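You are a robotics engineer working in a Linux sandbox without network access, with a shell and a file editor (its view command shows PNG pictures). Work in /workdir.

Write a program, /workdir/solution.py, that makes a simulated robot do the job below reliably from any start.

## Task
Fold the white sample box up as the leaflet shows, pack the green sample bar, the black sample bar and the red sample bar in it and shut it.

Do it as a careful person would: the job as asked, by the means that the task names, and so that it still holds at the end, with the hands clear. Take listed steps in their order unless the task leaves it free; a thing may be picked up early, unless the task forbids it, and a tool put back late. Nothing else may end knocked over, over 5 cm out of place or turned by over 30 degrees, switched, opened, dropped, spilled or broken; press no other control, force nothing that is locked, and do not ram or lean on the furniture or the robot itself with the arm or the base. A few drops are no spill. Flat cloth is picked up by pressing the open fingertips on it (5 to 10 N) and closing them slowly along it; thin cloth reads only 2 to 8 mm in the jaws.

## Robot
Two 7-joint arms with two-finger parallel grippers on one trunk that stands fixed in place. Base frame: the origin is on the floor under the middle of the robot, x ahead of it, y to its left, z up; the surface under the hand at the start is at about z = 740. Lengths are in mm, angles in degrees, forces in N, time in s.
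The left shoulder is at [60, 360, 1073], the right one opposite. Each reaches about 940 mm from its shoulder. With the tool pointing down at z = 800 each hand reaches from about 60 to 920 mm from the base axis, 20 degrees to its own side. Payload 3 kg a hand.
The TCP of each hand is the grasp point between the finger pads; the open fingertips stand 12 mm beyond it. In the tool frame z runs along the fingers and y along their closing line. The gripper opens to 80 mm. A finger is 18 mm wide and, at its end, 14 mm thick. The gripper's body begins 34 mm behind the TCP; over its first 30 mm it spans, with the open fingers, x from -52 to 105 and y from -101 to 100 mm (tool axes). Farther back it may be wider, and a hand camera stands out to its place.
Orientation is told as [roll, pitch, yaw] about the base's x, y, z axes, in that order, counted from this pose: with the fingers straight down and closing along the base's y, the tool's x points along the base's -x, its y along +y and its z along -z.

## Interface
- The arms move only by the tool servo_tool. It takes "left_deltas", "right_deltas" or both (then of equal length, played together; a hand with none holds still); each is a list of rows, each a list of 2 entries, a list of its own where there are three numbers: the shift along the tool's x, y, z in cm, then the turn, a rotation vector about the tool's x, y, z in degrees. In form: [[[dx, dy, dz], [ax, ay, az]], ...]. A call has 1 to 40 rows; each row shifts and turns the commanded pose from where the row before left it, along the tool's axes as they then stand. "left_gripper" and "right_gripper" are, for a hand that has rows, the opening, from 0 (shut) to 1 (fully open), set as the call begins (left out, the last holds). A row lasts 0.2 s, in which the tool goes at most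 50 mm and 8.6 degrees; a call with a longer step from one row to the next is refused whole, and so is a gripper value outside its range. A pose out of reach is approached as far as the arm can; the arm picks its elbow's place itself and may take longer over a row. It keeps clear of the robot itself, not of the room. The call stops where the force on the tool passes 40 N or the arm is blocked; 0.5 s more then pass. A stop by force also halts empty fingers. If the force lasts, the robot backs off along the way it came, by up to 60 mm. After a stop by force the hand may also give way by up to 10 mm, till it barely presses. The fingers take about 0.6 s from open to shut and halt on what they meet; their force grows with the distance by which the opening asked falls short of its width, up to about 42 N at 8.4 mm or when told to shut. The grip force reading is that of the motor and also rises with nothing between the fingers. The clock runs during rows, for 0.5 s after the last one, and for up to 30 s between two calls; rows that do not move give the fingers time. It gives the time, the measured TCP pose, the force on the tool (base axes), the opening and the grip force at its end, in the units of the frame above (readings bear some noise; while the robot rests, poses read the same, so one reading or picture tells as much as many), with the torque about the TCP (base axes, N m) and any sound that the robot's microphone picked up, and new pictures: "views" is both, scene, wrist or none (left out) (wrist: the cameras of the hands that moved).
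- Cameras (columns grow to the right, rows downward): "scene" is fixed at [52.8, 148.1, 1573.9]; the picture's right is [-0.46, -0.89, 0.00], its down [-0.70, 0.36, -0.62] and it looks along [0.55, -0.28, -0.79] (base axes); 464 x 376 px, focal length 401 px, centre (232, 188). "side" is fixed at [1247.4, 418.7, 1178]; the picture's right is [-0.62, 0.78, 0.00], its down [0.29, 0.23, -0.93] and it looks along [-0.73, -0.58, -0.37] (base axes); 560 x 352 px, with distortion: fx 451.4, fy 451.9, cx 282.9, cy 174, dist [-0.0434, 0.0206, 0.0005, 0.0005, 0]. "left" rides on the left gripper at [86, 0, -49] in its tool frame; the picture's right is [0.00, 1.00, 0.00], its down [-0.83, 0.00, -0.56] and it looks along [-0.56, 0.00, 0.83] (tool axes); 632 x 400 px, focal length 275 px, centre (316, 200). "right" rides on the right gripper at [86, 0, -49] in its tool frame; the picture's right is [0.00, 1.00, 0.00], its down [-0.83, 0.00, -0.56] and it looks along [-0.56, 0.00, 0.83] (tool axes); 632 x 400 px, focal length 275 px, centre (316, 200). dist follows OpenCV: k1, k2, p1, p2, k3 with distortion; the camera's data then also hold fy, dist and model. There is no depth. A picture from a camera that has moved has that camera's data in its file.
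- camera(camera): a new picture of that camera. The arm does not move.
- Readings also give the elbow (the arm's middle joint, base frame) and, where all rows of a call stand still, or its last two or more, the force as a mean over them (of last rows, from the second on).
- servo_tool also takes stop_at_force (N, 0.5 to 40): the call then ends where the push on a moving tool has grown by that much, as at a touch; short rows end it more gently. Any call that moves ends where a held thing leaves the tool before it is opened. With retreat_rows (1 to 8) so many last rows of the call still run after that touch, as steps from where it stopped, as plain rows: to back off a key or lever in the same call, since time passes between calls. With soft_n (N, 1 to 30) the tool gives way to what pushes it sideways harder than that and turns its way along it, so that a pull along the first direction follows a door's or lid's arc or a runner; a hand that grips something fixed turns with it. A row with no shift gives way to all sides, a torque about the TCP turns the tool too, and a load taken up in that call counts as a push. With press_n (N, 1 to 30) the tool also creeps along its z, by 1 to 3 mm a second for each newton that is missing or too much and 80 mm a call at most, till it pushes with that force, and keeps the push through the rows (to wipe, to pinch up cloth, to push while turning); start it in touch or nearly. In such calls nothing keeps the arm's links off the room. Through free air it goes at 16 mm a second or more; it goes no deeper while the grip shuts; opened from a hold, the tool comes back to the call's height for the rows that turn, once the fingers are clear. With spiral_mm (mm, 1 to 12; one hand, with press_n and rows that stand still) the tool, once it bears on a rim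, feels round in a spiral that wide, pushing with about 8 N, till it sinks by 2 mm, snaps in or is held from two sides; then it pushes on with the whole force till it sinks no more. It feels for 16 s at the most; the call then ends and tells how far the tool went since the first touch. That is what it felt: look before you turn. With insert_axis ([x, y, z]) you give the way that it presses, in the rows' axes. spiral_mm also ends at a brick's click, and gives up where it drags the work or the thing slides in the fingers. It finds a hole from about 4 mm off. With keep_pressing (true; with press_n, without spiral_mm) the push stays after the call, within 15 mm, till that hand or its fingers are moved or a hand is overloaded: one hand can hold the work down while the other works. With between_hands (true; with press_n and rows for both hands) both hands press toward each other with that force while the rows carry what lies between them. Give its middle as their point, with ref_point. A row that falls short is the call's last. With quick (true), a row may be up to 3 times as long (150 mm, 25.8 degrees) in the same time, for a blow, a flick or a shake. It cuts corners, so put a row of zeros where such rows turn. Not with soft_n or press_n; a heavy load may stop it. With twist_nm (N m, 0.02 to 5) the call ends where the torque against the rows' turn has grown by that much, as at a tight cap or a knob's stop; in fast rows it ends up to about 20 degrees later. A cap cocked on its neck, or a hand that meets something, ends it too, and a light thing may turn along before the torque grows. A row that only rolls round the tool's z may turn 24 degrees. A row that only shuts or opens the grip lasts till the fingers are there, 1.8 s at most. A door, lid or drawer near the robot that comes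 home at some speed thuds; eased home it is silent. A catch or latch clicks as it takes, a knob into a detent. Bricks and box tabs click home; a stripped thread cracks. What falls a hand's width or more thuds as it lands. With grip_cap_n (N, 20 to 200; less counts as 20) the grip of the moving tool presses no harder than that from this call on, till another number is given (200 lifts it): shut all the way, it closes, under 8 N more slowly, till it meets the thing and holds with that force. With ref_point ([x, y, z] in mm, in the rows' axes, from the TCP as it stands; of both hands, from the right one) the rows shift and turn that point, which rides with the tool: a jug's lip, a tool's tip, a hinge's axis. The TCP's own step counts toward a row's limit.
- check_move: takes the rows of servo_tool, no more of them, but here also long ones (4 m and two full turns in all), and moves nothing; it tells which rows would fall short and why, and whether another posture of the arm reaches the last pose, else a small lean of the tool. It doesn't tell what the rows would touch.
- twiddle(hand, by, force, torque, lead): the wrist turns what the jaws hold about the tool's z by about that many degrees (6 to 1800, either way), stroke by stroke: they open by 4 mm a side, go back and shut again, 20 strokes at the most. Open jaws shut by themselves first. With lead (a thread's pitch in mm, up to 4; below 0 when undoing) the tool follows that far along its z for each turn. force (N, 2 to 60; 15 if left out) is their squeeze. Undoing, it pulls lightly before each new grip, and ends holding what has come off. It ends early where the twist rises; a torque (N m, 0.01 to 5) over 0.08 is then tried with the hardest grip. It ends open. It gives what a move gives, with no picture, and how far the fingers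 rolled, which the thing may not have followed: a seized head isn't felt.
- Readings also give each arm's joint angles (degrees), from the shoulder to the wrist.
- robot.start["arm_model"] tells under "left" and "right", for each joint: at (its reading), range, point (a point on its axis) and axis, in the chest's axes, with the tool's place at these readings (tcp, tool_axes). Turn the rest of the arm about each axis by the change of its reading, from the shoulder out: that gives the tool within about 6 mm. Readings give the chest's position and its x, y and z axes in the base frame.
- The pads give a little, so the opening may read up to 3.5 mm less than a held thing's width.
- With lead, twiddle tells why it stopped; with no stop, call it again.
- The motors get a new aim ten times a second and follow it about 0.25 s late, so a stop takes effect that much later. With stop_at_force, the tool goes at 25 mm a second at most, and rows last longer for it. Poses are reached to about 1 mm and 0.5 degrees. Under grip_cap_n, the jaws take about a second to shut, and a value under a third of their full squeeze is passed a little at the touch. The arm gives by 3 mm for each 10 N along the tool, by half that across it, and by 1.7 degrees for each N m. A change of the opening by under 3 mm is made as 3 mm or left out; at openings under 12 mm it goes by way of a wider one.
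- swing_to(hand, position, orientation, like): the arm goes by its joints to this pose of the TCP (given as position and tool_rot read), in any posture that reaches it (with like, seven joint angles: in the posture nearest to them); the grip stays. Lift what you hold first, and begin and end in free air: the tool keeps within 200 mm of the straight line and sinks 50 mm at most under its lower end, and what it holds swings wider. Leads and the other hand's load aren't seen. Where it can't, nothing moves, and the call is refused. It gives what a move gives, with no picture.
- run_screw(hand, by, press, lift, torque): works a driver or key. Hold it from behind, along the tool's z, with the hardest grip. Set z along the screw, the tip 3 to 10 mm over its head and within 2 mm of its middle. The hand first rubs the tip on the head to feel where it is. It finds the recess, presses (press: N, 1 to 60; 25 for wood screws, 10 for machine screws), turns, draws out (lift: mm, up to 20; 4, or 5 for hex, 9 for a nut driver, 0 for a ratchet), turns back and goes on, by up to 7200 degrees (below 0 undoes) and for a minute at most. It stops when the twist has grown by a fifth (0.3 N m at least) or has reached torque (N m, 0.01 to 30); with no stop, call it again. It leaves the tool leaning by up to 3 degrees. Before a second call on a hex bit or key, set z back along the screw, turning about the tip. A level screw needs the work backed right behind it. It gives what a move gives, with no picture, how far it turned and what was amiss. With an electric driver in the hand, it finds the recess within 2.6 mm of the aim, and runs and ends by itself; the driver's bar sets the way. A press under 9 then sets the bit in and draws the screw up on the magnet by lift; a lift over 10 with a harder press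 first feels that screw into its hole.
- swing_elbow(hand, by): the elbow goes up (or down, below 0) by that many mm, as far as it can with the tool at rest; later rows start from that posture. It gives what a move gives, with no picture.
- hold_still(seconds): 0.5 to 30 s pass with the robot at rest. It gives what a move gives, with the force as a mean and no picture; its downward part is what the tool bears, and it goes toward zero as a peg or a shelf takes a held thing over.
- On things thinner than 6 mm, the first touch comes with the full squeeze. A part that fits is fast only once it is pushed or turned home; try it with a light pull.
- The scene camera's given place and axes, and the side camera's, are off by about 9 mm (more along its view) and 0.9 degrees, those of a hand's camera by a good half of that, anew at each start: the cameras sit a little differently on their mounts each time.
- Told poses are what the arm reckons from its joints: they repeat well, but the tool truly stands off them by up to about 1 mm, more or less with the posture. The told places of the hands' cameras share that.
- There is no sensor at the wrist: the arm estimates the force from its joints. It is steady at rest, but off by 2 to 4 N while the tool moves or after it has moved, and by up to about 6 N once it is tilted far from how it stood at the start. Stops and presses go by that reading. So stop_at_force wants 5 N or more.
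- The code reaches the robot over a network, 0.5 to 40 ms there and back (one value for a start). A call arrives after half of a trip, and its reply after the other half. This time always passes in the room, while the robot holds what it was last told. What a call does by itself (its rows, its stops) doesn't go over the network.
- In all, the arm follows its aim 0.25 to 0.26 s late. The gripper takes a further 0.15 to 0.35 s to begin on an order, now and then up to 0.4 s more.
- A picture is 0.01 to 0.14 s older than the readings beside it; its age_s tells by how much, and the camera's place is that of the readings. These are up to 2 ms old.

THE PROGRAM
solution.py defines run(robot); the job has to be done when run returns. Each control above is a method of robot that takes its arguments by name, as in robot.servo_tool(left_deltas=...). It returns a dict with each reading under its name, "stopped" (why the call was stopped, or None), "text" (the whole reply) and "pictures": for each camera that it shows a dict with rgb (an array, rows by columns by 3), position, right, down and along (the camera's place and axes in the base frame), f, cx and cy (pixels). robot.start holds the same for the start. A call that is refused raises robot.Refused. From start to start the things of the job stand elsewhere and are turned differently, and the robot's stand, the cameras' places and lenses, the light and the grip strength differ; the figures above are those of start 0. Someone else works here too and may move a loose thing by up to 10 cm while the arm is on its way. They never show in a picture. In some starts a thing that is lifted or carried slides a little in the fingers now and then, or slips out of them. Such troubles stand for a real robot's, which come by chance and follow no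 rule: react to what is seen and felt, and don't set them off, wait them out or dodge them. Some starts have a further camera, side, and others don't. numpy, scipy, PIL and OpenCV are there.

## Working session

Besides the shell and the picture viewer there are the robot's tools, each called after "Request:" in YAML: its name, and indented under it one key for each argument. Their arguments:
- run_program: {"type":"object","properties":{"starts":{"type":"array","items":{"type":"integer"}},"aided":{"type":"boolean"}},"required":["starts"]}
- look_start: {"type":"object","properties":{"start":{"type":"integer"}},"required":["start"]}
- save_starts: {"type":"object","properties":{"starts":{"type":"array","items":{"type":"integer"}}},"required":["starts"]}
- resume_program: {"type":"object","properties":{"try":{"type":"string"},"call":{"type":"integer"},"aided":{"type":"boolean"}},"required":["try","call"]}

Start 0 reads:
time: 0.0
left_position: [625.7, 154.9, 1055.3]
left_tool_rot: [0.0, 0.0, 0.1]
left_ft_force: [0.0, 0.0, 0.0]
left_moment: [0.0, 0.0, 0.0]
left_grip_width: 80.0
left_grip_force: 0.1
left_joint angles: [17.0, 10.0, 3.1, 108.1, -0.6, 62.0, 20.4]
left_elbow: [189.1, 316.0, 1369.8]
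right_position: [469.9, -303.5, 1053.8]
right_tool_rot: [0.0, 0.0, 0.1]
right_ft_force: [0.0, 0.0, 0.0]
right_moment: [0.0, 0.0, 0.0]
right_grip_width: 80.0
right_grip_force: 0.0
right_joint angles: [2.8, -22.2, 4.8, 144.5, 2.1, 57.7, 6.1]
right_elbow: [15.9, -355.0, 1396.9]
chest position: [0.1, 0.1, 1073.0]
chest axes: [[1.0, -0.0002, 0.0], [0.0002, 1.0, 0.0], [0.0, 0.0, 1.0]]
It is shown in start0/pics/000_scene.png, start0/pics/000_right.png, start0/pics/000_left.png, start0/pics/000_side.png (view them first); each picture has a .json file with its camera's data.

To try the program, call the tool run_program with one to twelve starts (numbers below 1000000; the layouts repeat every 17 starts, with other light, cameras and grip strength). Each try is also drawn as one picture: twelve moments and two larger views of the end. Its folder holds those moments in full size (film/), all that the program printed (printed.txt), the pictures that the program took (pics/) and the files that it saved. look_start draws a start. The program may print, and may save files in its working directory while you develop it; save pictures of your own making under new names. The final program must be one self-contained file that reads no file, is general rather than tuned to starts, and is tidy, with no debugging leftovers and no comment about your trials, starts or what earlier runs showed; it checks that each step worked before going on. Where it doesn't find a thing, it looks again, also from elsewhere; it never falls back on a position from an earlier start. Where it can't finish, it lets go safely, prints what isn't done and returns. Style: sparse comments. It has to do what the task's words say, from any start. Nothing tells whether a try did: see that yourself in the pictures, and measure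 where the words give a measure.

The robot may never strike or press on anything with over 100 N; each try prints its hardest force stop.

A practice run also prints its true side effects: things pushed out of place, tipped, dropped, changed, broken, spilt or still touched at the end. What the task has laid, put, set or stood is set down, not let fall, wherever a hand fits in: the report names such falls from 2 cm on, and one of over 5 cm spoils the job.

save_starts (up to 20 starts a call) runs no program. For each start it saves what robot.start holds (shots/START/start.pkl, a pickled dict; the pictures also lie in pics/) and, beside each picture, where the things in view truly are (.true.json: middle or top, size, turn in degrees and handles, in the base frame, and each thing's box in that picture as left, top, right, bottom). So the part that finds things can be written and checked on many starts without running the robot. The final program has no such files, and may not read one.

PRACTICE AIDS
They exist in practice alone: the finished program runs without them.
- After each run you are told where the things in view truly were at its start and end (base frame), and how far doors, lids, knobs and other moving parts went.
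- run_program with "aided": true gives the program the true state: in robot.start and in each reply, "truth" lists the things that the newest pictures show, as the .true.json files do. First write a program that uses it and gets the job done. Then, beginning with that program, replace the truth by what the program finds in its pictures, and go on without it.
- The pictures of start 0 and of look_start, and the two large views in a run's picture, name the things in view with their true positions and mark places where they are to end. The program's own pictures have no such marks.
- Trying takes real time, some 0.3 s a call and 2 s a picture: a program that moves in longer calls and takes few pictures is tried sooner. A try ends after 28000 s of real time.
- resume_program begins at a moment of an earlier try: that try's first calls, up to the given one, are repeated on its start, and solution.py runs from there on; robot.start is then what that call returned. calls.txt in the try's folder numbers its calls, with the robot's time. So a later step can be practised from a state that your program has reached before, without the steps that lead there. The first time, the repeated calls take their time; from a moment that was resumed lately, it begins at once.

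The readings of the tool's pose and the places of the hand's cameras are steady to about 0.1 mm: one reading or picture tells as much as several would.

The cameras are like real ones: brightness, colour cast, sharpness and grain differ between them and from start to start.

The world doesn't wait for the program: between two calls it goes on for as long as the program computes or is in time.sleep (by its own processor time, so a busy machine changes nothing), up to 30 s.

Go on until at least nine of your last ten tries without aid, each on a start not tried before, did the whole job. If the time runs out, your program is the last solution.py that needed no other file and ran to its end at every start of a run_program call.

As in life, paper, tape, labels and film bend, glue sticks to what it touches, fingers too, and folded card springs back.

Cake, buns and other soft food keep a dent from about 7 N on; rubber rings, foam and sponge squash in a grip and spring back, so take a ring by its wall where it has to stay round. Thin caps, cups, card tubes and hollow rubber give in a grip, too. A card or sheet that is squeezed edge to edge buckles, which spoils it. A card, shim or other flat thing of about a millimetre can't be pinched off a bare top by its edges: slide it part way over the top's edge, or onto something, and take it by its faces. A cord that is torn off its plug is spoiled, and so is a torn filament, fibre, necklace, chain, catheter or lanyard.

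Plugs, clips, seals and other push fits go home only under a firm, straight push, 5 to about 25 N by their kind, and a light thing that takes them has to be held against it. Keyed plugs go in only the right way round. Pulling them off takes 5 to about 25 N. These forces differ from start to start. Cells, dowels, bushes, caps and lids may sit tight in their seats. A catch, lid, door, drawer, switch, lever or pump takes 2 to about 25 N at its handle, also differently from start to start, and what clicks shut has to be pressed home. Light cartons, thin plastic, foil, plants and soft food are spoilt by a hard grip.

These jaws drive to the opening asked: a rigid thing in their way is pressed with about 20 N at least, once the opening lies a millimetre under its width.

```bash
cd /workdir; ls -laR . | head -60; cat start0/pics/*.json; nproc; free -g
```

```text
.:
total 16
drwxr-xr-x  4 agent agent 4096 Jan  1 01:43 .
drwxr-xr-x 22 root  root  4096 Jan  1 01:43 ..
drwxr-xr-x  2 agent agent 4096 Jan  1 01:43 pics
drwxr-xr-x  3 agent agent 4096 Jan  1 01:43 start0

./pics:
total 8
drwxr-xr-x 2 agent agent 4096 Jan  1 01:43 .
drwxr-xr-x 4 agent agent 4096 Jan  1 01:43 ..

./start0:
total 12
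drwxr-xr-x 3 agent agent 4096 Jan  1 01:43 .
drwxr-xr-x 4 agent agent 4096 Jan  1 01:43 ..
drwxr-xr-x 2 agent agent 4096 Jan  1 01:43 pics

./start0/pics:
total 1424
drwxr-xr-x 2 agent agent   4096 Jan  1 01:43 .
drwxr-xr-x 3 agent agent   4096 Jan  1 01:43 ..
-rw-r--r-- 1 agent agent    191 Jan  1  1970 000_left.json
-rw-r--r-- 1 agent agent 378154 Jan  1  1970 000_left.png
-rw-r--r-- 1 agent agent    194 Jan  1  1970 000_right.json
-rw-r--r-- 1 agent agent 447208 Jan  1  1970 000_right.png
-rw-r--r-- 1 agent agent    195 Jan  1  1970 000_scene.json
-rw-r--r-- 1 agent agent 321025 Jan  1  1970 000_scene.png
-rw-r--r-- 1 agent agent    274 Jan  1  1970 000_side.json
-rw-r--r-- 1 agent agent 278472 Jan  1  1970 000_side.png
{"position": [539.7, 155.2, 1102.8], "right": [-0.0026, 1.0, -0.0], "down": [0.8273, 0.0022, 0.5618], "along": [0.5618, 0.0015, -0.8273], "f": 275.3, "cx": 316.0, "cy": 200.0, "age_s": 0.041}{"position": [383.7, -303.8, 1103.1], "right": [-0.0022, 1.0, -0.0003], "down": [0.8277, 0.0019, 0.5611], "along": [0.5611, 0.001, -0.8277], "f": 275.3, "cx": 316.0, "cy": 200.0, "age_s": 0.016}{"position": [52.8, 148.1, 1573.9], "right": [-0.4568, -0.8896, 0.0], "down": [-0.7001, 0.3595, -0.6169], "along": [0.5488, -0.2818, -0.787], "f": 400.9, "cx": 232.0, "cy": 188.0, "age_s": 0.042}{"position": [1247.4, 418.7, 1178.0], "right": [-0.6227, 0.7824, 0.0], "down": [0.2869, 0.2283, -0.9304], "along": [-0.7279, -0.5794, -0.3667], "f": 451.4, "cx": 282.9, "cy": 174.0, "fy": 451.9, "dist": [-0.0434, 0.0206, 0.0005, 0.0005, 0], "model": "radial", "age_s": 0.04}2
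               total        used        free      shared  buff/cache   available
Mem:               3           0           3           0           0           3
Swap:              0           0           0
```

View /workdir/start0/pics/000_scene.png

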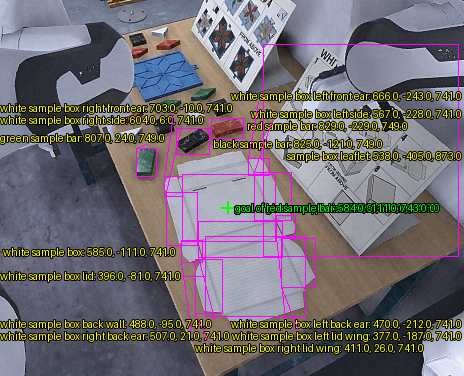

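View /workdir/start0/pics/000_right.png

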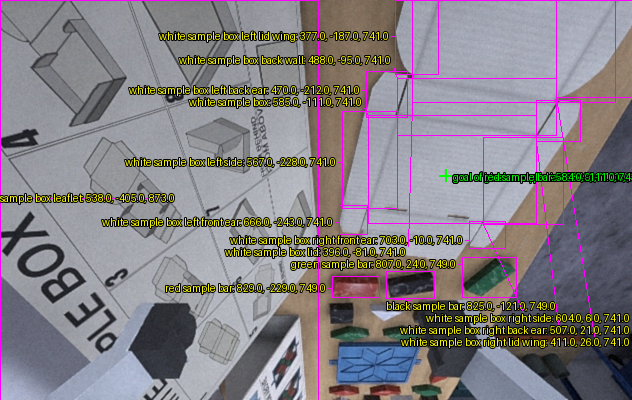

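View /workdir/start0/pics/000_left.png

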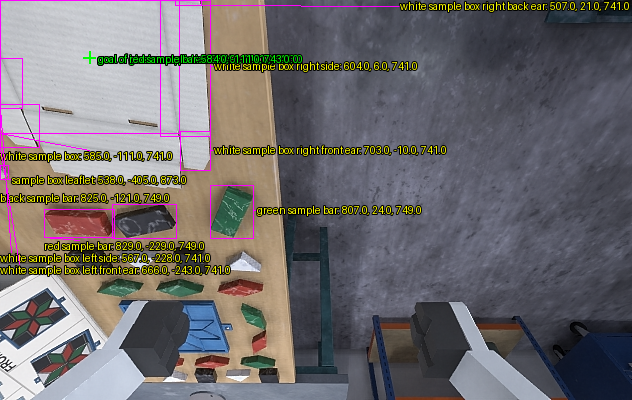

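View /workdir/start0/pics/000_side.png

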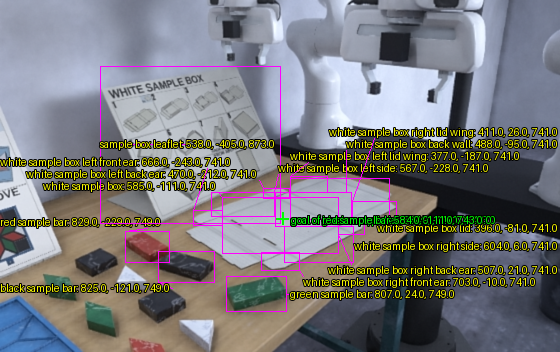

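Request:
save_starts:
  starts: [0,1,2,3,4,5,6,7,8,9,10,11,12,13,14,15,16]

```text
shots/0: start.pkl, pics/000_scene.true.json, pics/000_right.true.json, pics/000_left.true.json, pics/000_side.true.json
shots/1: start.pkl, pics/000_scene.true.json, pics/000_right.true.json, pics/000_left.true.json, pics/000_side.true.json
shots/2: start.pkl, pics/000_scene.true.json, pics/000_right.true.json, pics/000_left.true.json, pics/000_side.true.json
shots/3: start.pkl, pics/000_scene.true.json, pics/000_right.true.json, pics/000_left.true.json, pics/000_side.true.json
shots/4: start.pkl, pics/000_scene.true.json, pics/000_right.true.json, pics/000_left.true.json, pics/000_side.true.json
shots/5: start.pkl, pics/000_scene.true.json, pics/000_right.true.json, pics/000_left.true.json, pics/000_side.true.json
shots/6: start.pkl, pics/000_scene.true.json, pics/000_right.true.json, pics/000_left.true.json, pics/000_side.true.json
shots/7: start.pkl, pics/000_scene.true.json, pics/000_right.true.json, pics/000_left.true.json, pics/000_side.true.json
shots/8: start.pkl, pics/000_scene.true.json, pics/000_right.true.json, pics/000_left.true.json, pics/000_side.true.json
shots/9: start.pkl, pics/000_scene.true.json, pics/000_right.true.json, pics/000_left.true.json, pics/000_side.true.json
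shots/10: start.pkl, pics/000_scene.true.json, pics/000_right.true.json, pics/000_left.true.json, pics/000_side.true.json
shots/11: start.pkl, pics/000_scene.true.json, pics/000_right.true.json, pics/000_left.true.json, pics/000_side.true.json
shots/12: start.pkl, pics/000_scene.true.json, pics/000_right.true.json, pics/000_left.true.json, pics/000_side.true.json
shots/13: start.pkl, pics/000_scene.true.json, pics/000_right.true.json, pics/000_left.true.json, pics/000_side.true.json
shots/14: start.pkl, pics/000_scene.true.json, pics/000_right.true.json, pics/000_left.true.json, pics/000_side.true.json
shots/15: start.pkl, pics/000_scene.true.json, pics/000_right.true.json, pics/000_left.true.json, pics/000_side.true.json
shots/16: start.pkl, pics/000_scene.true.json, pics/000_right.true.json, pics/000_left.true.json, pics/000_side.true.json
```

```bash
cd /workdir; ls shots/0 shots/0/pics; cat shots/0/pics/000_scene.true.json; python3 -c "
import pickle
d=pickle.load(open('shots/0/start.pkl','rb'))
for k,v in d.items():
    if k=='pictures':
        for c,p in v.items(): print(c,{a:(b if a!='rgb' else b.shape) for a,b in p.items()})
    else: print(k,':',v)
"; python3 -V; pip list 2>/dev/null
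```

```text
shots/0:
pics
start.pkl

shots/0/pics:
000_left.json
000_left.png
000_left.true.json
000_right.json
000_right.png
000_right.true.json
000_scene.json
000_scene.png
000_scene.true.json
000_side.json
000_side.png
000_side.true.json
{"time_s": 0.0, "things": [{"name": "white sample box", "centre": [585.0, -111.0, 741.0], "size": [193.0, 153.0, 3.0], "yaw": 81.0, "tilt": 0, "foot_top_z": [740.0, 743.0], "box": [182, 174, 275, 241]}, {"name": "green sample bar", "centre": [807.0, 24.0, 749.0], "size": [40.0, 85.0, 18.0], "yaw": -118.0, "tilt": 0, "foot_top_z": [740.0, 758.0], "box": [136, 148, 156, 176]}, {"name": "white sample box inside", "top": [584.0, -111.0, 743.0], "size": [166.0, 116.0], "yaw": 81.0}, {"name": "black sample bar", "centre": [825.0, -121.0, 749.0], "size": [40.0, 85.0, 18.0], "yaw": -166.0, "tilt": 0, "foot_top_z": [740.0, 758.0], "box": [176, 128, 209, 154]}, {"name": "red sample bar", "centre": [829.0, -229.0, 749.0], "size": [40.0, 85.0, 18.0], "yaw": -4.0, "tilt": 0, "foot_top_z": [740.0, 758.0], "box": [211, 118, 243, 138]}, {"name": "sample box leaflet", "centre": [538.0, -405.0, 873.0], "size": [420.0, 193.0, 265.0], "yaw": -177.0, "tilt": 0, "foot_top_z": [740.0, 1005.0], "box": [263, 44, 458, 256]}, {"name": "white sample box left back ear", "centre": [470.0, -212.0, 741.0], "handles": [[454.0, -201.0, 741.0]], "moves": "turns", "axis": [0.16, 0.99, 0.0], "pivot": [494.0, -217.0, 741.0], "now": 0.0, "shut_open": [90.0, 0.0], "box": [276, 215, 295, 237]}, {"name": "white sample box left side", "centre": [567.0, -228.0, 741.0], "moves": "turns", "axis": [-0.99, 0.16, 0.0], "pivot": [570.0, -206.0, 741.0], "now": 0.0, "shut_open": [90.0, 0.0], "box": [254, 172, 291, 220]}, {"name": "white sample box left lid wing", "centre": [377.0, -187.0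, 741.0], "handles": [[366.0, -197.0, 741.0]], "moves": "turns", "axis": [-0.99, 0.16, 0.0], "pivot": [382.0, -172.0, 741.0], "now": 0.0, "shut_open": [90.0, 0.0], "box": [281, 238, 315, 287]}, {"name": "white sample box right side", "centre": [604.0, 6.0, 741.0], "moves": "turns", "axis": [0.99, -0.16, 0.0], "pivot": [600.0, -16.0, 741.0], "now": 0.0, "shut_open": [90.0, 0.0], "box": [166, 192, 197, 245]}, {"name": "white sample box right back ear", "centre": [507.0, 21.0, 741.0], "handles": [[489.0, 20.0, 741.0]], "moves": "turns", "axis": [0.16, 0.99, 0.0], "pivot": [532.0, 18.0, 741.0], "now": 0.0, "shut_open": [90.0, 0.0], "box": [181, 240, 202, 262]}, {"name": "white sample box right front ear", "centre": [703.0, -10.0, 741.0], "handles": [[723.0, -17.0, 741.0]], "moves": "turns", "axis": [-0.16, -0.99, 0.0], "pivot": [676.0, -5.0, 741.0], "now": -0.0, "shut_open": [90.0, 0.0], "box": [164, 176, 182, 196]}, {"name": "white sample box left front ear", "centre": [666.0, -243.0, 741.0], "handles": [[688.0, -238.0, 741.0]], "moves": "turns", "axis": [-0.16, -0.99, 0.0], "pivot": [639.0, -240.0, 741.0], "now": -0.0, "shut_open": [90.0, 0.0], "box": [248, 158, 269, 175]}, {"name": "white sample box back wall", "centre": [488.0, -95.0, 741.0], "moves": "turns", "axis": [0.16, 0.99, 0.0], "pivot": [510.0, -99.0, 741.0], "now": -0.0, "shut_open": [90.0, 0.0], "box": [198, 221, 282, 257]}, {"name": "white sample box lid", "centre": [396.0, -81.0, 741.0], "moves": "turns", "axis": [0.16, 0.99, 0.0], "pivot": [467.0, -92.0, 741.0], "now": 0.0, "shut_open": [90.0, 0.0], "box": [205, 236, 305, 316]}, {"name": "white sample box right lid wing", "centre": [411.0, 26.0, 741.0], "handles": [[403.0, 39.0, 741.0]], "moves": "turns", "axis": [0.99, -0.16, 0.0], "pivot": [411.0, 10.0, 741.0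], "now": 0.0, "shut_open": [90.0, 0.0], "box": [195, 259, 222, 313]}]}stopped : None
text : time: 0.0
left_position: [625.7, 154.9, 1055.3]
left_tool_rot: [0.0, 0.0, 0.1]
left_ft_force: [0.0, 0.0, 0.0]
left_moment: [0.0, 0.0, 0.0]
left_grip_width: 80.0
left_grip_force: 0.1
left_joint angles: [17.0, 10.0, 3.1, 108.1, -0.6, 62.0, 20.4]
left_elbow: [189.1, 316.0, 1369.8]
right_position: [469.9, -303.5, 1053.8]
right_tool_rot: [0.0, 0.0, 0.1]
right_ft_force: [0.0, 0.0, 0.0]
right_moment: [0.0, 0.0, 0.0]
right_grip_width: 80.0
right_grip_force: 0.0
right_joint angles: [2.8, -22.2, 4.8, 144.5, 2.1, 57.7, 6.1]
right_elbow: [15.9, -355.0, 1396.9]
chest position: [0.1, 0.1, 1073.0]
chest axes: [[1.0, -0.0002, 0.0], [0.0002, 1.0, 0.0], [0.0, 0.0, 1.0]]
time : 0.0
left_position : [625.7, 154.9, 1055.3]
left_tool_rot : [0.0, 0.0, 0.1]
left_ft_force : [0.0, 0.0, 0.0]
left_moment : [0.0, 0.0, 0.0]
left_grip_width : 80.0
left_grip_force : 0.1
left_joint angles : [17.0, 10.0, 3.1, 108.1, -0.6, 62.0, 20.4]
left_elbow : [189.1, 316.0, 1369.8]
right_position : [469.9, -303.5, 1053.8]
right_tool_rot : [0.0, 0.0, 0.1]
right_ft_force : [0.0, 0.0, 0.0]
right_moment : [0.0, 0.0, 0.0]
right_grip_width : 80.0
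right_grip_force : 0.0
right_joint angles : [2.8, -22.2, 4.8, 144.5, 2.1, 57.7, 6.1]
right_elbow : [15.9, -355.0, 1396.9]
chest position : [0.1, 0.1, 1073.0]
chest axes : [[1.0, -0.0002, 0.0], [0.0002, 1.0, 0.0], [0.0, 0.0, 1.0]]
scene {'position': array([  52.8,  148.1, 1573.9]), 'right': array([-0.4568, -0.8896,  0.    ]), 'down': array([-0.7001,  0.3595, -0.6169]), 'along': array([ 0.5488, -0.2818, -0.787 ]), 'f': 400.9, 'cx': 232.0, 'cy': 188.0, 'age_s': 0.042, 'rgb': (376, 464, 3)}
right {'position': array([ 383.7, -303.8, 1103.1]), 'right': array([-2.2e-03,  1.0e+00, -3.0e-04]), 'down': array([0.8277, 0.0019, 0.5611]), 'along': array([ 0.5611,  0.001 , -0.8277]), 'f': 275.3, 'cx': 316.0, 'cy': 200.0, 'age_s': 0.016, 'rgb': (400, 632, 3)}
left {'position': array([ 539.7,  155.2, 1102.8]), 'right': array([-0.0026,  1.    , -0.    ]), 'down': array([0.8273, 0.0022, 0.5618]), 'along': array([ 0.5618,  0.0015, -0.8273]), 'f': 275.3, 'cx': 316.0, 'cy': 200.0, 'age_s': 0.041, 'rgb': (400, 632, 3)}
side {'position': array([1247.4,  418.7, 1178. ]), 'right': array([-0.6227,  0.7824,  0.    ]), 'down': array([ 0.2869,  0.2283, -0.9304]), 'along': array([-0.7279, -0.5794, -0.3667]), 'f': 451.4, 'cx': 282.9, 'cy': 174.0, 'fy': 451.9, 'dist': array([-0.0434,  0.0206,  0.0005,  0.0005,  0.    ]), 'model': 'radial', 'age_s': 0.04, 'rgb': (352, 560, 3)}
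arm_model : {'left': {'at': [16.95, 9.96, 3.12, 108.1, -0.6, 61.96, 20.43], 'range': [[-164.0, 164.0], [-99.0, 99.0], [-164.0, 164.0], [6.0, 174.0], [-164.0, 164.0], [-33.0, 179.0], [-209.0, 119.0]], 'point': [[60.0, 360.0, 0.0], [60.0, 360.0, 0.0], [112.3, 344.1, 311.2], [188.6, 316.1, 297.0], [543.1, 185.8, 189.2], [543.1, 185.8, 189.2], [625.6, 155.3, 82.2]], 'axis': [[0.0, 0.0, -1.0], [0.2915, 0.9566, 0.0], [-0.1655, 0.0504, -0.9849], [0.3424, 0.9395, -0.0094], [-0.8277, 0.3064, 0.4702], [0.347, 0.9379, -0.0002], [0.0002, 0.0002, 1.0]], 'slides': [False, False, False, False, False, False, False], 'tcp': [625.6, 155.2, -17.8], 'tool_axes': [[-1.0, -0.0021, 0.0002], [-0.0021, 1.0, -0.0002], [-0.0002, -0.0002, -1.0]]}, 'right': {'at': [2.84, -22.18, 4.82, 144.48, 2.11, 57.71, 6.09], 'range': [[-164.0, 164.0], [-99.0, 99.0], [-164.0, 164.0], [6.0, 174.0], [-164.0, 164.0], [-33.0, 179.0], [-209.0, 119.0]], 'point': [[60.0, -360.0, 0.0], [60.0, -360.0, 0.0], [-59.2, -365.9, 292.6], [16.5, -355.2, 323.6], [382.6, -312.6, 187.8], [382.6, -312.6, 187.8], [470.0, -303.2, 80.8]], 'axis': [[0.0, 0.0, 1.0], [-0.0495, 0.9988, 0.0], [-0.3771, -0.0187, 0.926], [-0.1271, 0.9914, -0.0317], [0.8399, 0.0905, -0.5351], [-0.1075, 0.9942, -0.0006], [-0.0009, -0.0007, -1.0]], 'slides': [False, False, False, False, False, False, False], 'tcp': [469.9, -303.3, -19.2], 'tool_axes': [[-1.0, -0.0015, 0.0009], [-0.0015, 1.0, -0.0007], [-0.0009, -0.0007, -1.0]]}}
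Python 3.13.15
```

```bash
cd /workdir; mkdir -p v; cat > tools.py <<'E'
import pickle, numpy as np, cv2, json
from PIL import Image
def load(s): return pickle.load(open(f'/workdir/shots/{s}/start.pkl','rb'))
def truth(s):
    out={}
    import glob
    for f in sorted(glob.glob(f'/workdir/shots/{s}/pics/*.true.json')):
        for t in json.load(open(f))['things']: out[t['name']]=t
    return out
def sheet(ims,cols,path,scale=1):
    h=max(i.shape[0] for i in ims); w=max(i.shape[1] for i in ims)
    rows=(len(ims)+cols-1)//cols
    S=np.zeros((rows*h,cols*w,3),np.uint8)
    for k,i in enumerate(ims):
        S[k//cols*h:k//cols*h+i.shape[0],k%cols*w:k%cols*w+i.shape[1]]=i
    if scale!=1: S=cv2.resize(S,None,fx=scale,fy=scale,interpolation=cv2.INTER_CUBIC if scale>1 else cv2.INTER_AREA)
    Image.fromarray(S).save(path)
E
python3 -c "
from tools import *
d=load(0)
sheet([d['pictures'][c]['rgb'] for c in ['scene','side','left','right']],2,'v/a.png',1.5)
sheet([load(s)['pictures']['scene']['rgb'] for s in range(17)][:9],3,'v/b.png',1.2)
sheet([load(s)['pictures']['scene']['rgb'] for s in range(17)][9:],3,'v/c.png',1.2)
for s in range(17):
    t=truth(s);d=load(s)
    print(s,list(d['pictures']),d['left_position'],d['right_position'],d['chest position'])
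    for k in t:
        if 'bar' in k or k in('white sample box','sample box leaflet','white sample box inside') or 'sample box' not in k: print('   ',k,t[k].get('centre',t[k].get('top')),t[k].get('size'),t[k].get('yaw'))
    print('    lid',t.get('white sample box lid',{}).get('pivot'))
"
```

```text
0 ['scene', 'right', 'left', 'side'] [625.7, 154.9, 1055.3] [469.9, -303.5, 1053.8] [0.1, 0.1, 1073.0]
    white sample box [585.0, -111.0, 741.0] [193.0, 153.0, 3.0] 81.0
    green sample bar [807.0, 24.0, 749.0] [40.0, 85.0, 18.0] -118.0
    white sample box inside [584.0, -111.0, 743.0] [166.0, 116.0] 81.0
    black sample bar [825.0, -121.0, 749.0] [40.0, 85.0, 18.0] -166.0
    red sample bar [829.0, -229.0, 749.0] [40.0, 85.0, 18.0] -4.0
    sample box leaflet [538.0, -405.0, 873.0] [420.0, 193.0, 265.0] -177.0
    lid [467.0, -92.0, 741.0]
1 ['scene', 'right', 'left', 'side'] [598.0, 111.8, 971.9] [471.0, -369.4, 1003.1] [-0.1, 0.0, 1073.2]
    white sample box [611.0, -184.0, 741.0] [193.0, 153.0, 3.0] 89.0
    green sample bar [806.0, -3.0, 749.0] [40.0, 85.0, 18.0] 75.0
    white sample box inside [609.0, -184.0, 743.0] [166.0, 116.0] 89.0
    black sample bar [852.0, -123.0, 749.0] [40.0, 85.0, 18.0] -3.0
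    red sample bar [846.0, -342.0, 749.0] [40.0, 85.0, 18.0] 179.0
    sample box leaflet [564.0, -428.0, 873.0] [420.0, 193.0, 265.0] 173.0
    lid [491.0, -182.0, 741.0]
2 ['scene', 'right', 'left', 'side'] [478.0, 80.5, 993.6] [485.5, -378.8, 1048.6] [-0.0, 0.1, 1072.9]
    white sample box [540.0, -101.0, 741.0] [193.0, 153.0, 3.0] 83.0
    green sample bar [797.0, -16.0, 749.0] [40.0, 85.0, 18.0] 24.0
    white sample box inside [539.0, -101.0, 743.0] [166.0, 116.0] 83.0
    black sample bar [808.0, -171.0, 749.0] [40.0, 85.0, 18.0] 154.0
    red sample bar [790.0, -282.0, 749.0] [40.0, 85.0, 18.0] 138.0
    sample box leaflet [523.0, -491.0, 873.0] [420.0, 193.0, 265.0] 172.0
    lid [422.0, -87.0, 741.0]
3 ['scene', 'right', 'left', 'side'] [508.3, 97.1, 1058.4] [454.2, -429.2, 977.1] [0.0, 0.1, 1072.8]
    white sample box [585.0, -228.0, 741.0] [193.0, 153.0, 3.0] 55.0
    green sample bar [790.0, -53.0, 749.0] [40.0, 85.0, 18.0] -70.0
    white sample box inside [583.0, -227.0, 743.0] [166.0, 116.0] 55.0
    black sample bar [812.0, -158.0, 749.0] [40.0, 85.0, 18.0] 30.0
    red sample bar [776.0, -380.0, 749.0] [40.0, 85.0, 18.0] 96.0
    sample box leaflet [499.0, -542.0, 873.0] [420.0, 193.0, 265.0] 178.0
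    lid None
4 ['scene', 'right', 'left', 'side'] [523.5, 27.6, 1070.7] [421.8, -399.4, 1067.7] [0.0, 0.1, 1073.0]
    white sample box [609.0, -185.0, 741.0] [193.0, 153.0, 3.0] 126.0
    green sample bar [834.0, -71.0, 749.0] [40.0, 85.0, 18.0] -156.0
    white sample box inside [608.0, -186.0, 743.0] [166.0, 116.0] 126.0
    black sample bar [893.0, -207.0, 749.0] [40.0, 85.0, 18.0] 179.0
    red sample bar [830.0, -381.0, 749.0] [40.0, 85.0, 18.0] 98.0
    sample box leaflet [623.0, -567.0, 873.0] [420.0, 193.0, 265.0] -176.0
    lid [512.0, -254.0, 741.0]
5 ['scene', 'right', 'left', 'side'] [629.8, 225.3, 1044.7] [547.1, -256.9, 1073.5] [-0.1, -0.1, 1073.0]
    white sample box [585.0, -51.0, 741.0] [193.0, 153.0, 3.0] 110.0
    green sample bar [780.0, 52.0, 749.0] [40.0, 85.0, 18.0] -121.0
    white sample box inside [584.0, -51.0, 743.0] [166.0, 116.0] 110.0
    black sample bar [825.0, -107.0, 749.0] [40.0, 85.0, 18.0] -32.0
    red sample bar [835.0, -339.0, 749.0] [40.0, 85.0, 18.0] 161.0
    sample box leaflet [540.0, -414.0, 873.0] [420.0, 193.0, 265.0] 173.0
    lid [473.0, -92.0, 741.0]
6 ['scene', 'right', 'left', 'side'] [655.8, 229.4, 1004.6] [577.0, -247.5, 979.1] [0.2, -0.1, 1073.0]
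    white sample box [590.0, -40.0, 741.0] [193.0, 153.0, 3.0] 125.0
    green sample bar [863.0, 33.0, 749.0] [40.0, 85.0, 18.0] -101.0
    white sample box inside [589.0, -41.0, 743.0] [166.0, 116.0] 125.0
    black sample bar [887.0, -113.0, 749.0] [40.0, 85.0, 18.0] 163.0
    red sample bar [850.0, -226.0, 749.0] [40.0, 85.0, 18.0] -13.0
    sample box leaflet [572.0, -399.0, 873.0] [420.0, 193.0, 265.0] -174.0
    lid [492.0, -109.0, 741.0]
7 ['scene', 'right', 'left', 'side'] [600.3, 224.6, 1062.5] [411.7, -257.5, 978.7] [-0.1, -0.0, 1072.8]
    white sample box [616.0, -84.0, 742.0] [193.0, 153.0, 3.0] 77.0
    green sample bar [857.0, 57.0, 749.0] [40.0, 85.0, 18.0] 177.0
    white sample box inside [615.0, -84.0, 743.0] [166.0, 116.0] 77.0
    black sample bar [883.0, -52.0, 749.0] [40.0, 85.0, 18.0] 169.0
    red sample bar [895.0, -209.0, 749.0] [40.0, 85.0, 18.0] -14.0
    sample box leaflet [622.0, -346.0, 873.0] [420.0, 193.0, 265.0] -173.0
    lid [500.0, -58.0, 741.0]
8 ['scene', 'right', 'left', 'side'] [562.9, 153.4, 1010.1] [578.9, -302.4, 1081.0] [0.0, -0.2, 1073.1]
    white sample box [569.0, -18.0, 741.0] [193.0, 153.0, 3.0] 99.0
    green sample bar [831.0, 69.0, 749.0] [40.0, 85.0, 18.0] 25.0
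    white sample box inside [567.0, -18.0, 743.0] [166.0, 116.0] 99.0
    black sample bar [819.0, -60.0, 749.0] [40.0, 85.0, 18.0] -30.0
    red sample bar [818.0, -175.0, 749.0] [40.0, 85.0, 18.0] 96.0
    sample box leaflet [564.0, -351.0, 873.0] [420.0, 193.0, 265.0] -169.0
    lid [451.0, -35.0, 741.0]
9 ['scene', 'right', 'left', 'side'] [493.9, 141.5, 1064.5] [596.2, -357.1, 985.0] [-0.0, 0.1, 1073.1]
    white sample box [578.0, -132.0, 741.0] [193.0, 153.0, 3.0] 101.0
    green sample bar [801.0, 40.0, 749.0] [40.0, 85.0, 18.0] 77.0
    white sample box inside [576.0, -132.0, 743.0] [166.0, 116.0] 101.0
    black sample bar [830.0, -33.0, 749.0] [40.0, 85.0, 18.0] 86.0
    red sample bar [820.0, -295.0, 749.0] [40.0, 85.0, 18.0] 172.0
    sample box leaflet [544.0, -394.0, 873.0] [420.0, 193.0, 265.0] -172.0
    lid [461.0, -156.0, 741.0]
10 ['scene', 'right', 'left', 'side'] [562.8, 216.8, 976.6] [492.5, -244.8, 1040.3] [-0.1, -0.0, 1073.1]
    white sample box [576.0, -70.0, 741.0] [193.0, 153.0, 3.0] 107.0
    green sample bar [777.0, 25.0, 749.0] [40.0, 85.0, 18.0] -160.0
    white sample box inside [575.0, -70.0, 743.0] [166.0, 116.0] 107.0
    black sample bar [774.0, -197.0, 749.0] [40.0, 85.0, 18.0] 165.0
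    red sample bar [851.0, -73.0, 749.0] [40.0, 85.0, 18.0] -3.0
    sample box leaflet [578.0, -411.0, 873.0] [420.0, 193.0, 265.0] -164.0
    lid [462.0, -104.0, 741.0]
11 ['scene', 'right', 'left', 'side'] [658.8, 170.2, 984.6] [609.1, -269.8, 1040.7] [-0.2, -0.0, 1073.3]
    white sample box [624.0, -11.0, 741.0] [193.0, 153.0, 3.0] 80.0
    green sample bar [858.0, 65.0, 749.0] [40.0, 85.0, 18.0] 93.0
    white sample box inside [622.0, -11.0, 743.0] [166.0, 116.0] 80.0
    black sample bar [825.0, -67.0, 749.0] [40.0, 85.0, 18.0] -180.0
    red sample bar [863.0, -210.0, 749.0] [40.0, 85.0, 18.0] -128.0
    sample box leaflet [573.0, -371.0, 873.0] [420.0, 193.0, 265.0] -170.0
    lid None
12 ['scene', 'right', 'left', 'side'] [563.0, 125.1, 1045.3] [475.6, -337.0, 974.8] [-0.1, 0.0, 1073.1]
    white sample box [559.0, -104.0, 741.0] [193.0, 153.0, 3.0] 89.0
    green sample bar [775.0, -4.0, 749.0] [40.0, 85.0, 18.0] 137.0
    white sample box inside [557.0, -104.0, 743.0] [166.0, 116.0] 89.0
    black sample bar [821.0, -178.0, 749.0] [40.0, 85.0, 18.0] -106.0
    red sample bar [827.0, -312.0, 749.0] [40.0, 85.0, 18.0] 0.0
    sample box leaflet [519.0, -410.0, 873.0] [420.0, 193.0, 265.0] 178.0
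    lid [439.0, -102.0, 741.0]
13 ['scene', 'right', 'left', 'side'] [611.3, 156.2, 1068.2] [525.4, -267.9, 1018.2] [0.1, 0.0, 1072.9]
    white sample box [619.0, -136.0, 741.0] [193.0, 153.0, 3.0] 63.0
    green sample bar [881.0, 57.0, 749.0] [40.0, 85.0, 18.0] 37.0
    white sample box inside [617.0, -135.0, 743.0] [166.0, 116.0] 63.0
    black sample bar [887.0, -56.0, 749.0] [40.0, 85.0, 18.0] 161.0
    red sample bar [831.0, -214.0, 749.0] [40.0, 85.0, 18.0] 140.0
    sample box leaflet [573.0, -401.0, 873.0] [420.0, 193.0, 265.0] 180.0
    lid [512.0, -82.0, 741.0]
14 ['scene', 'right', 'left', 'side'] [586.5, 121.8, 1034.0] [526.0, -312.6, 1072.3] [0.0, 0.1, 1072.8]
    white sample box [582.0, -88.0, 741.0] [193.0, 153.0, 3.0] 105.0
    green sample bar [807.0, -18.0, 749.0] [40.0, 85.0, 18.0] -31.0
    white sample box inside [581.0, -88.0, 743.0] [166.0, 116.0] 105.0
    black sample bar [840.0, -198.0, 749.0] [40.0, 85.0, 18.0] 17.0
    red sample bar [763.0, -323.0, 749.0] [40.0, 85.0, 18.0] 41.0
    sample box leaflet [618.0, -511.0, 873.0] [420.0, 193.0, 265.0] -177.0
    lid None
15 ['scene', 'right', 'left', 'side'] [544.4, 111.3, 1024.2] [459.4, -273.9, 993.4] [0.0, -0.1, 1073.1]
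    white sample box [530.0, -104.0, 741.0] [193.0, 153.0, 3.0] 55.0
    green sample bar [810.0, 39.0, 749.0] [40.0, 85.0, 18.0] 118.0
    white sample box inside [529.0, -103.0, 743.0] [166.0, 116.0] 55.0
    black sample bar [827.0, -74.0, 749.0] [40.0, 85.0, 18.0] 168.0
    red sample bar [796.0, -228.0, 749.0] [40.0, 85.0, 18.0] -15.0
    sample box leaflet [639.0, -397.0, 873.0] [420.0, 193.0, 265.0] 180.0
    lid None
16 ['scene', 'right', 'left', 'side'] [480.1, 67.0, 1021.0] [509.0, -265.3, 1056.6] [-0.0, -0.0, 1073.0]
    white sample box [564.0, -153.0, 741.0] [193.0, 153.0, 3.0] 74.0
    green sample bar [813.0, 100.0, 749.0] [40.0, 85.0, 18.0] -174.0
    white sample box inside [562.0, -153.0, 743.0] [166.0, 116.0] 74.0
    black sample bar [791.0, -93.0, 749.0] [40.0, 85.0, 18.0] -171.0
    red sample bar [770.0, -251.0, 749.0] [40.0, 85.0, 18.0] -24.0
    sample box leaflet [617.0, -417.0, 873.0] [420.0, 193.0, 265.0] 179.0
    lid [449.0, -121.0, 741.0]
```

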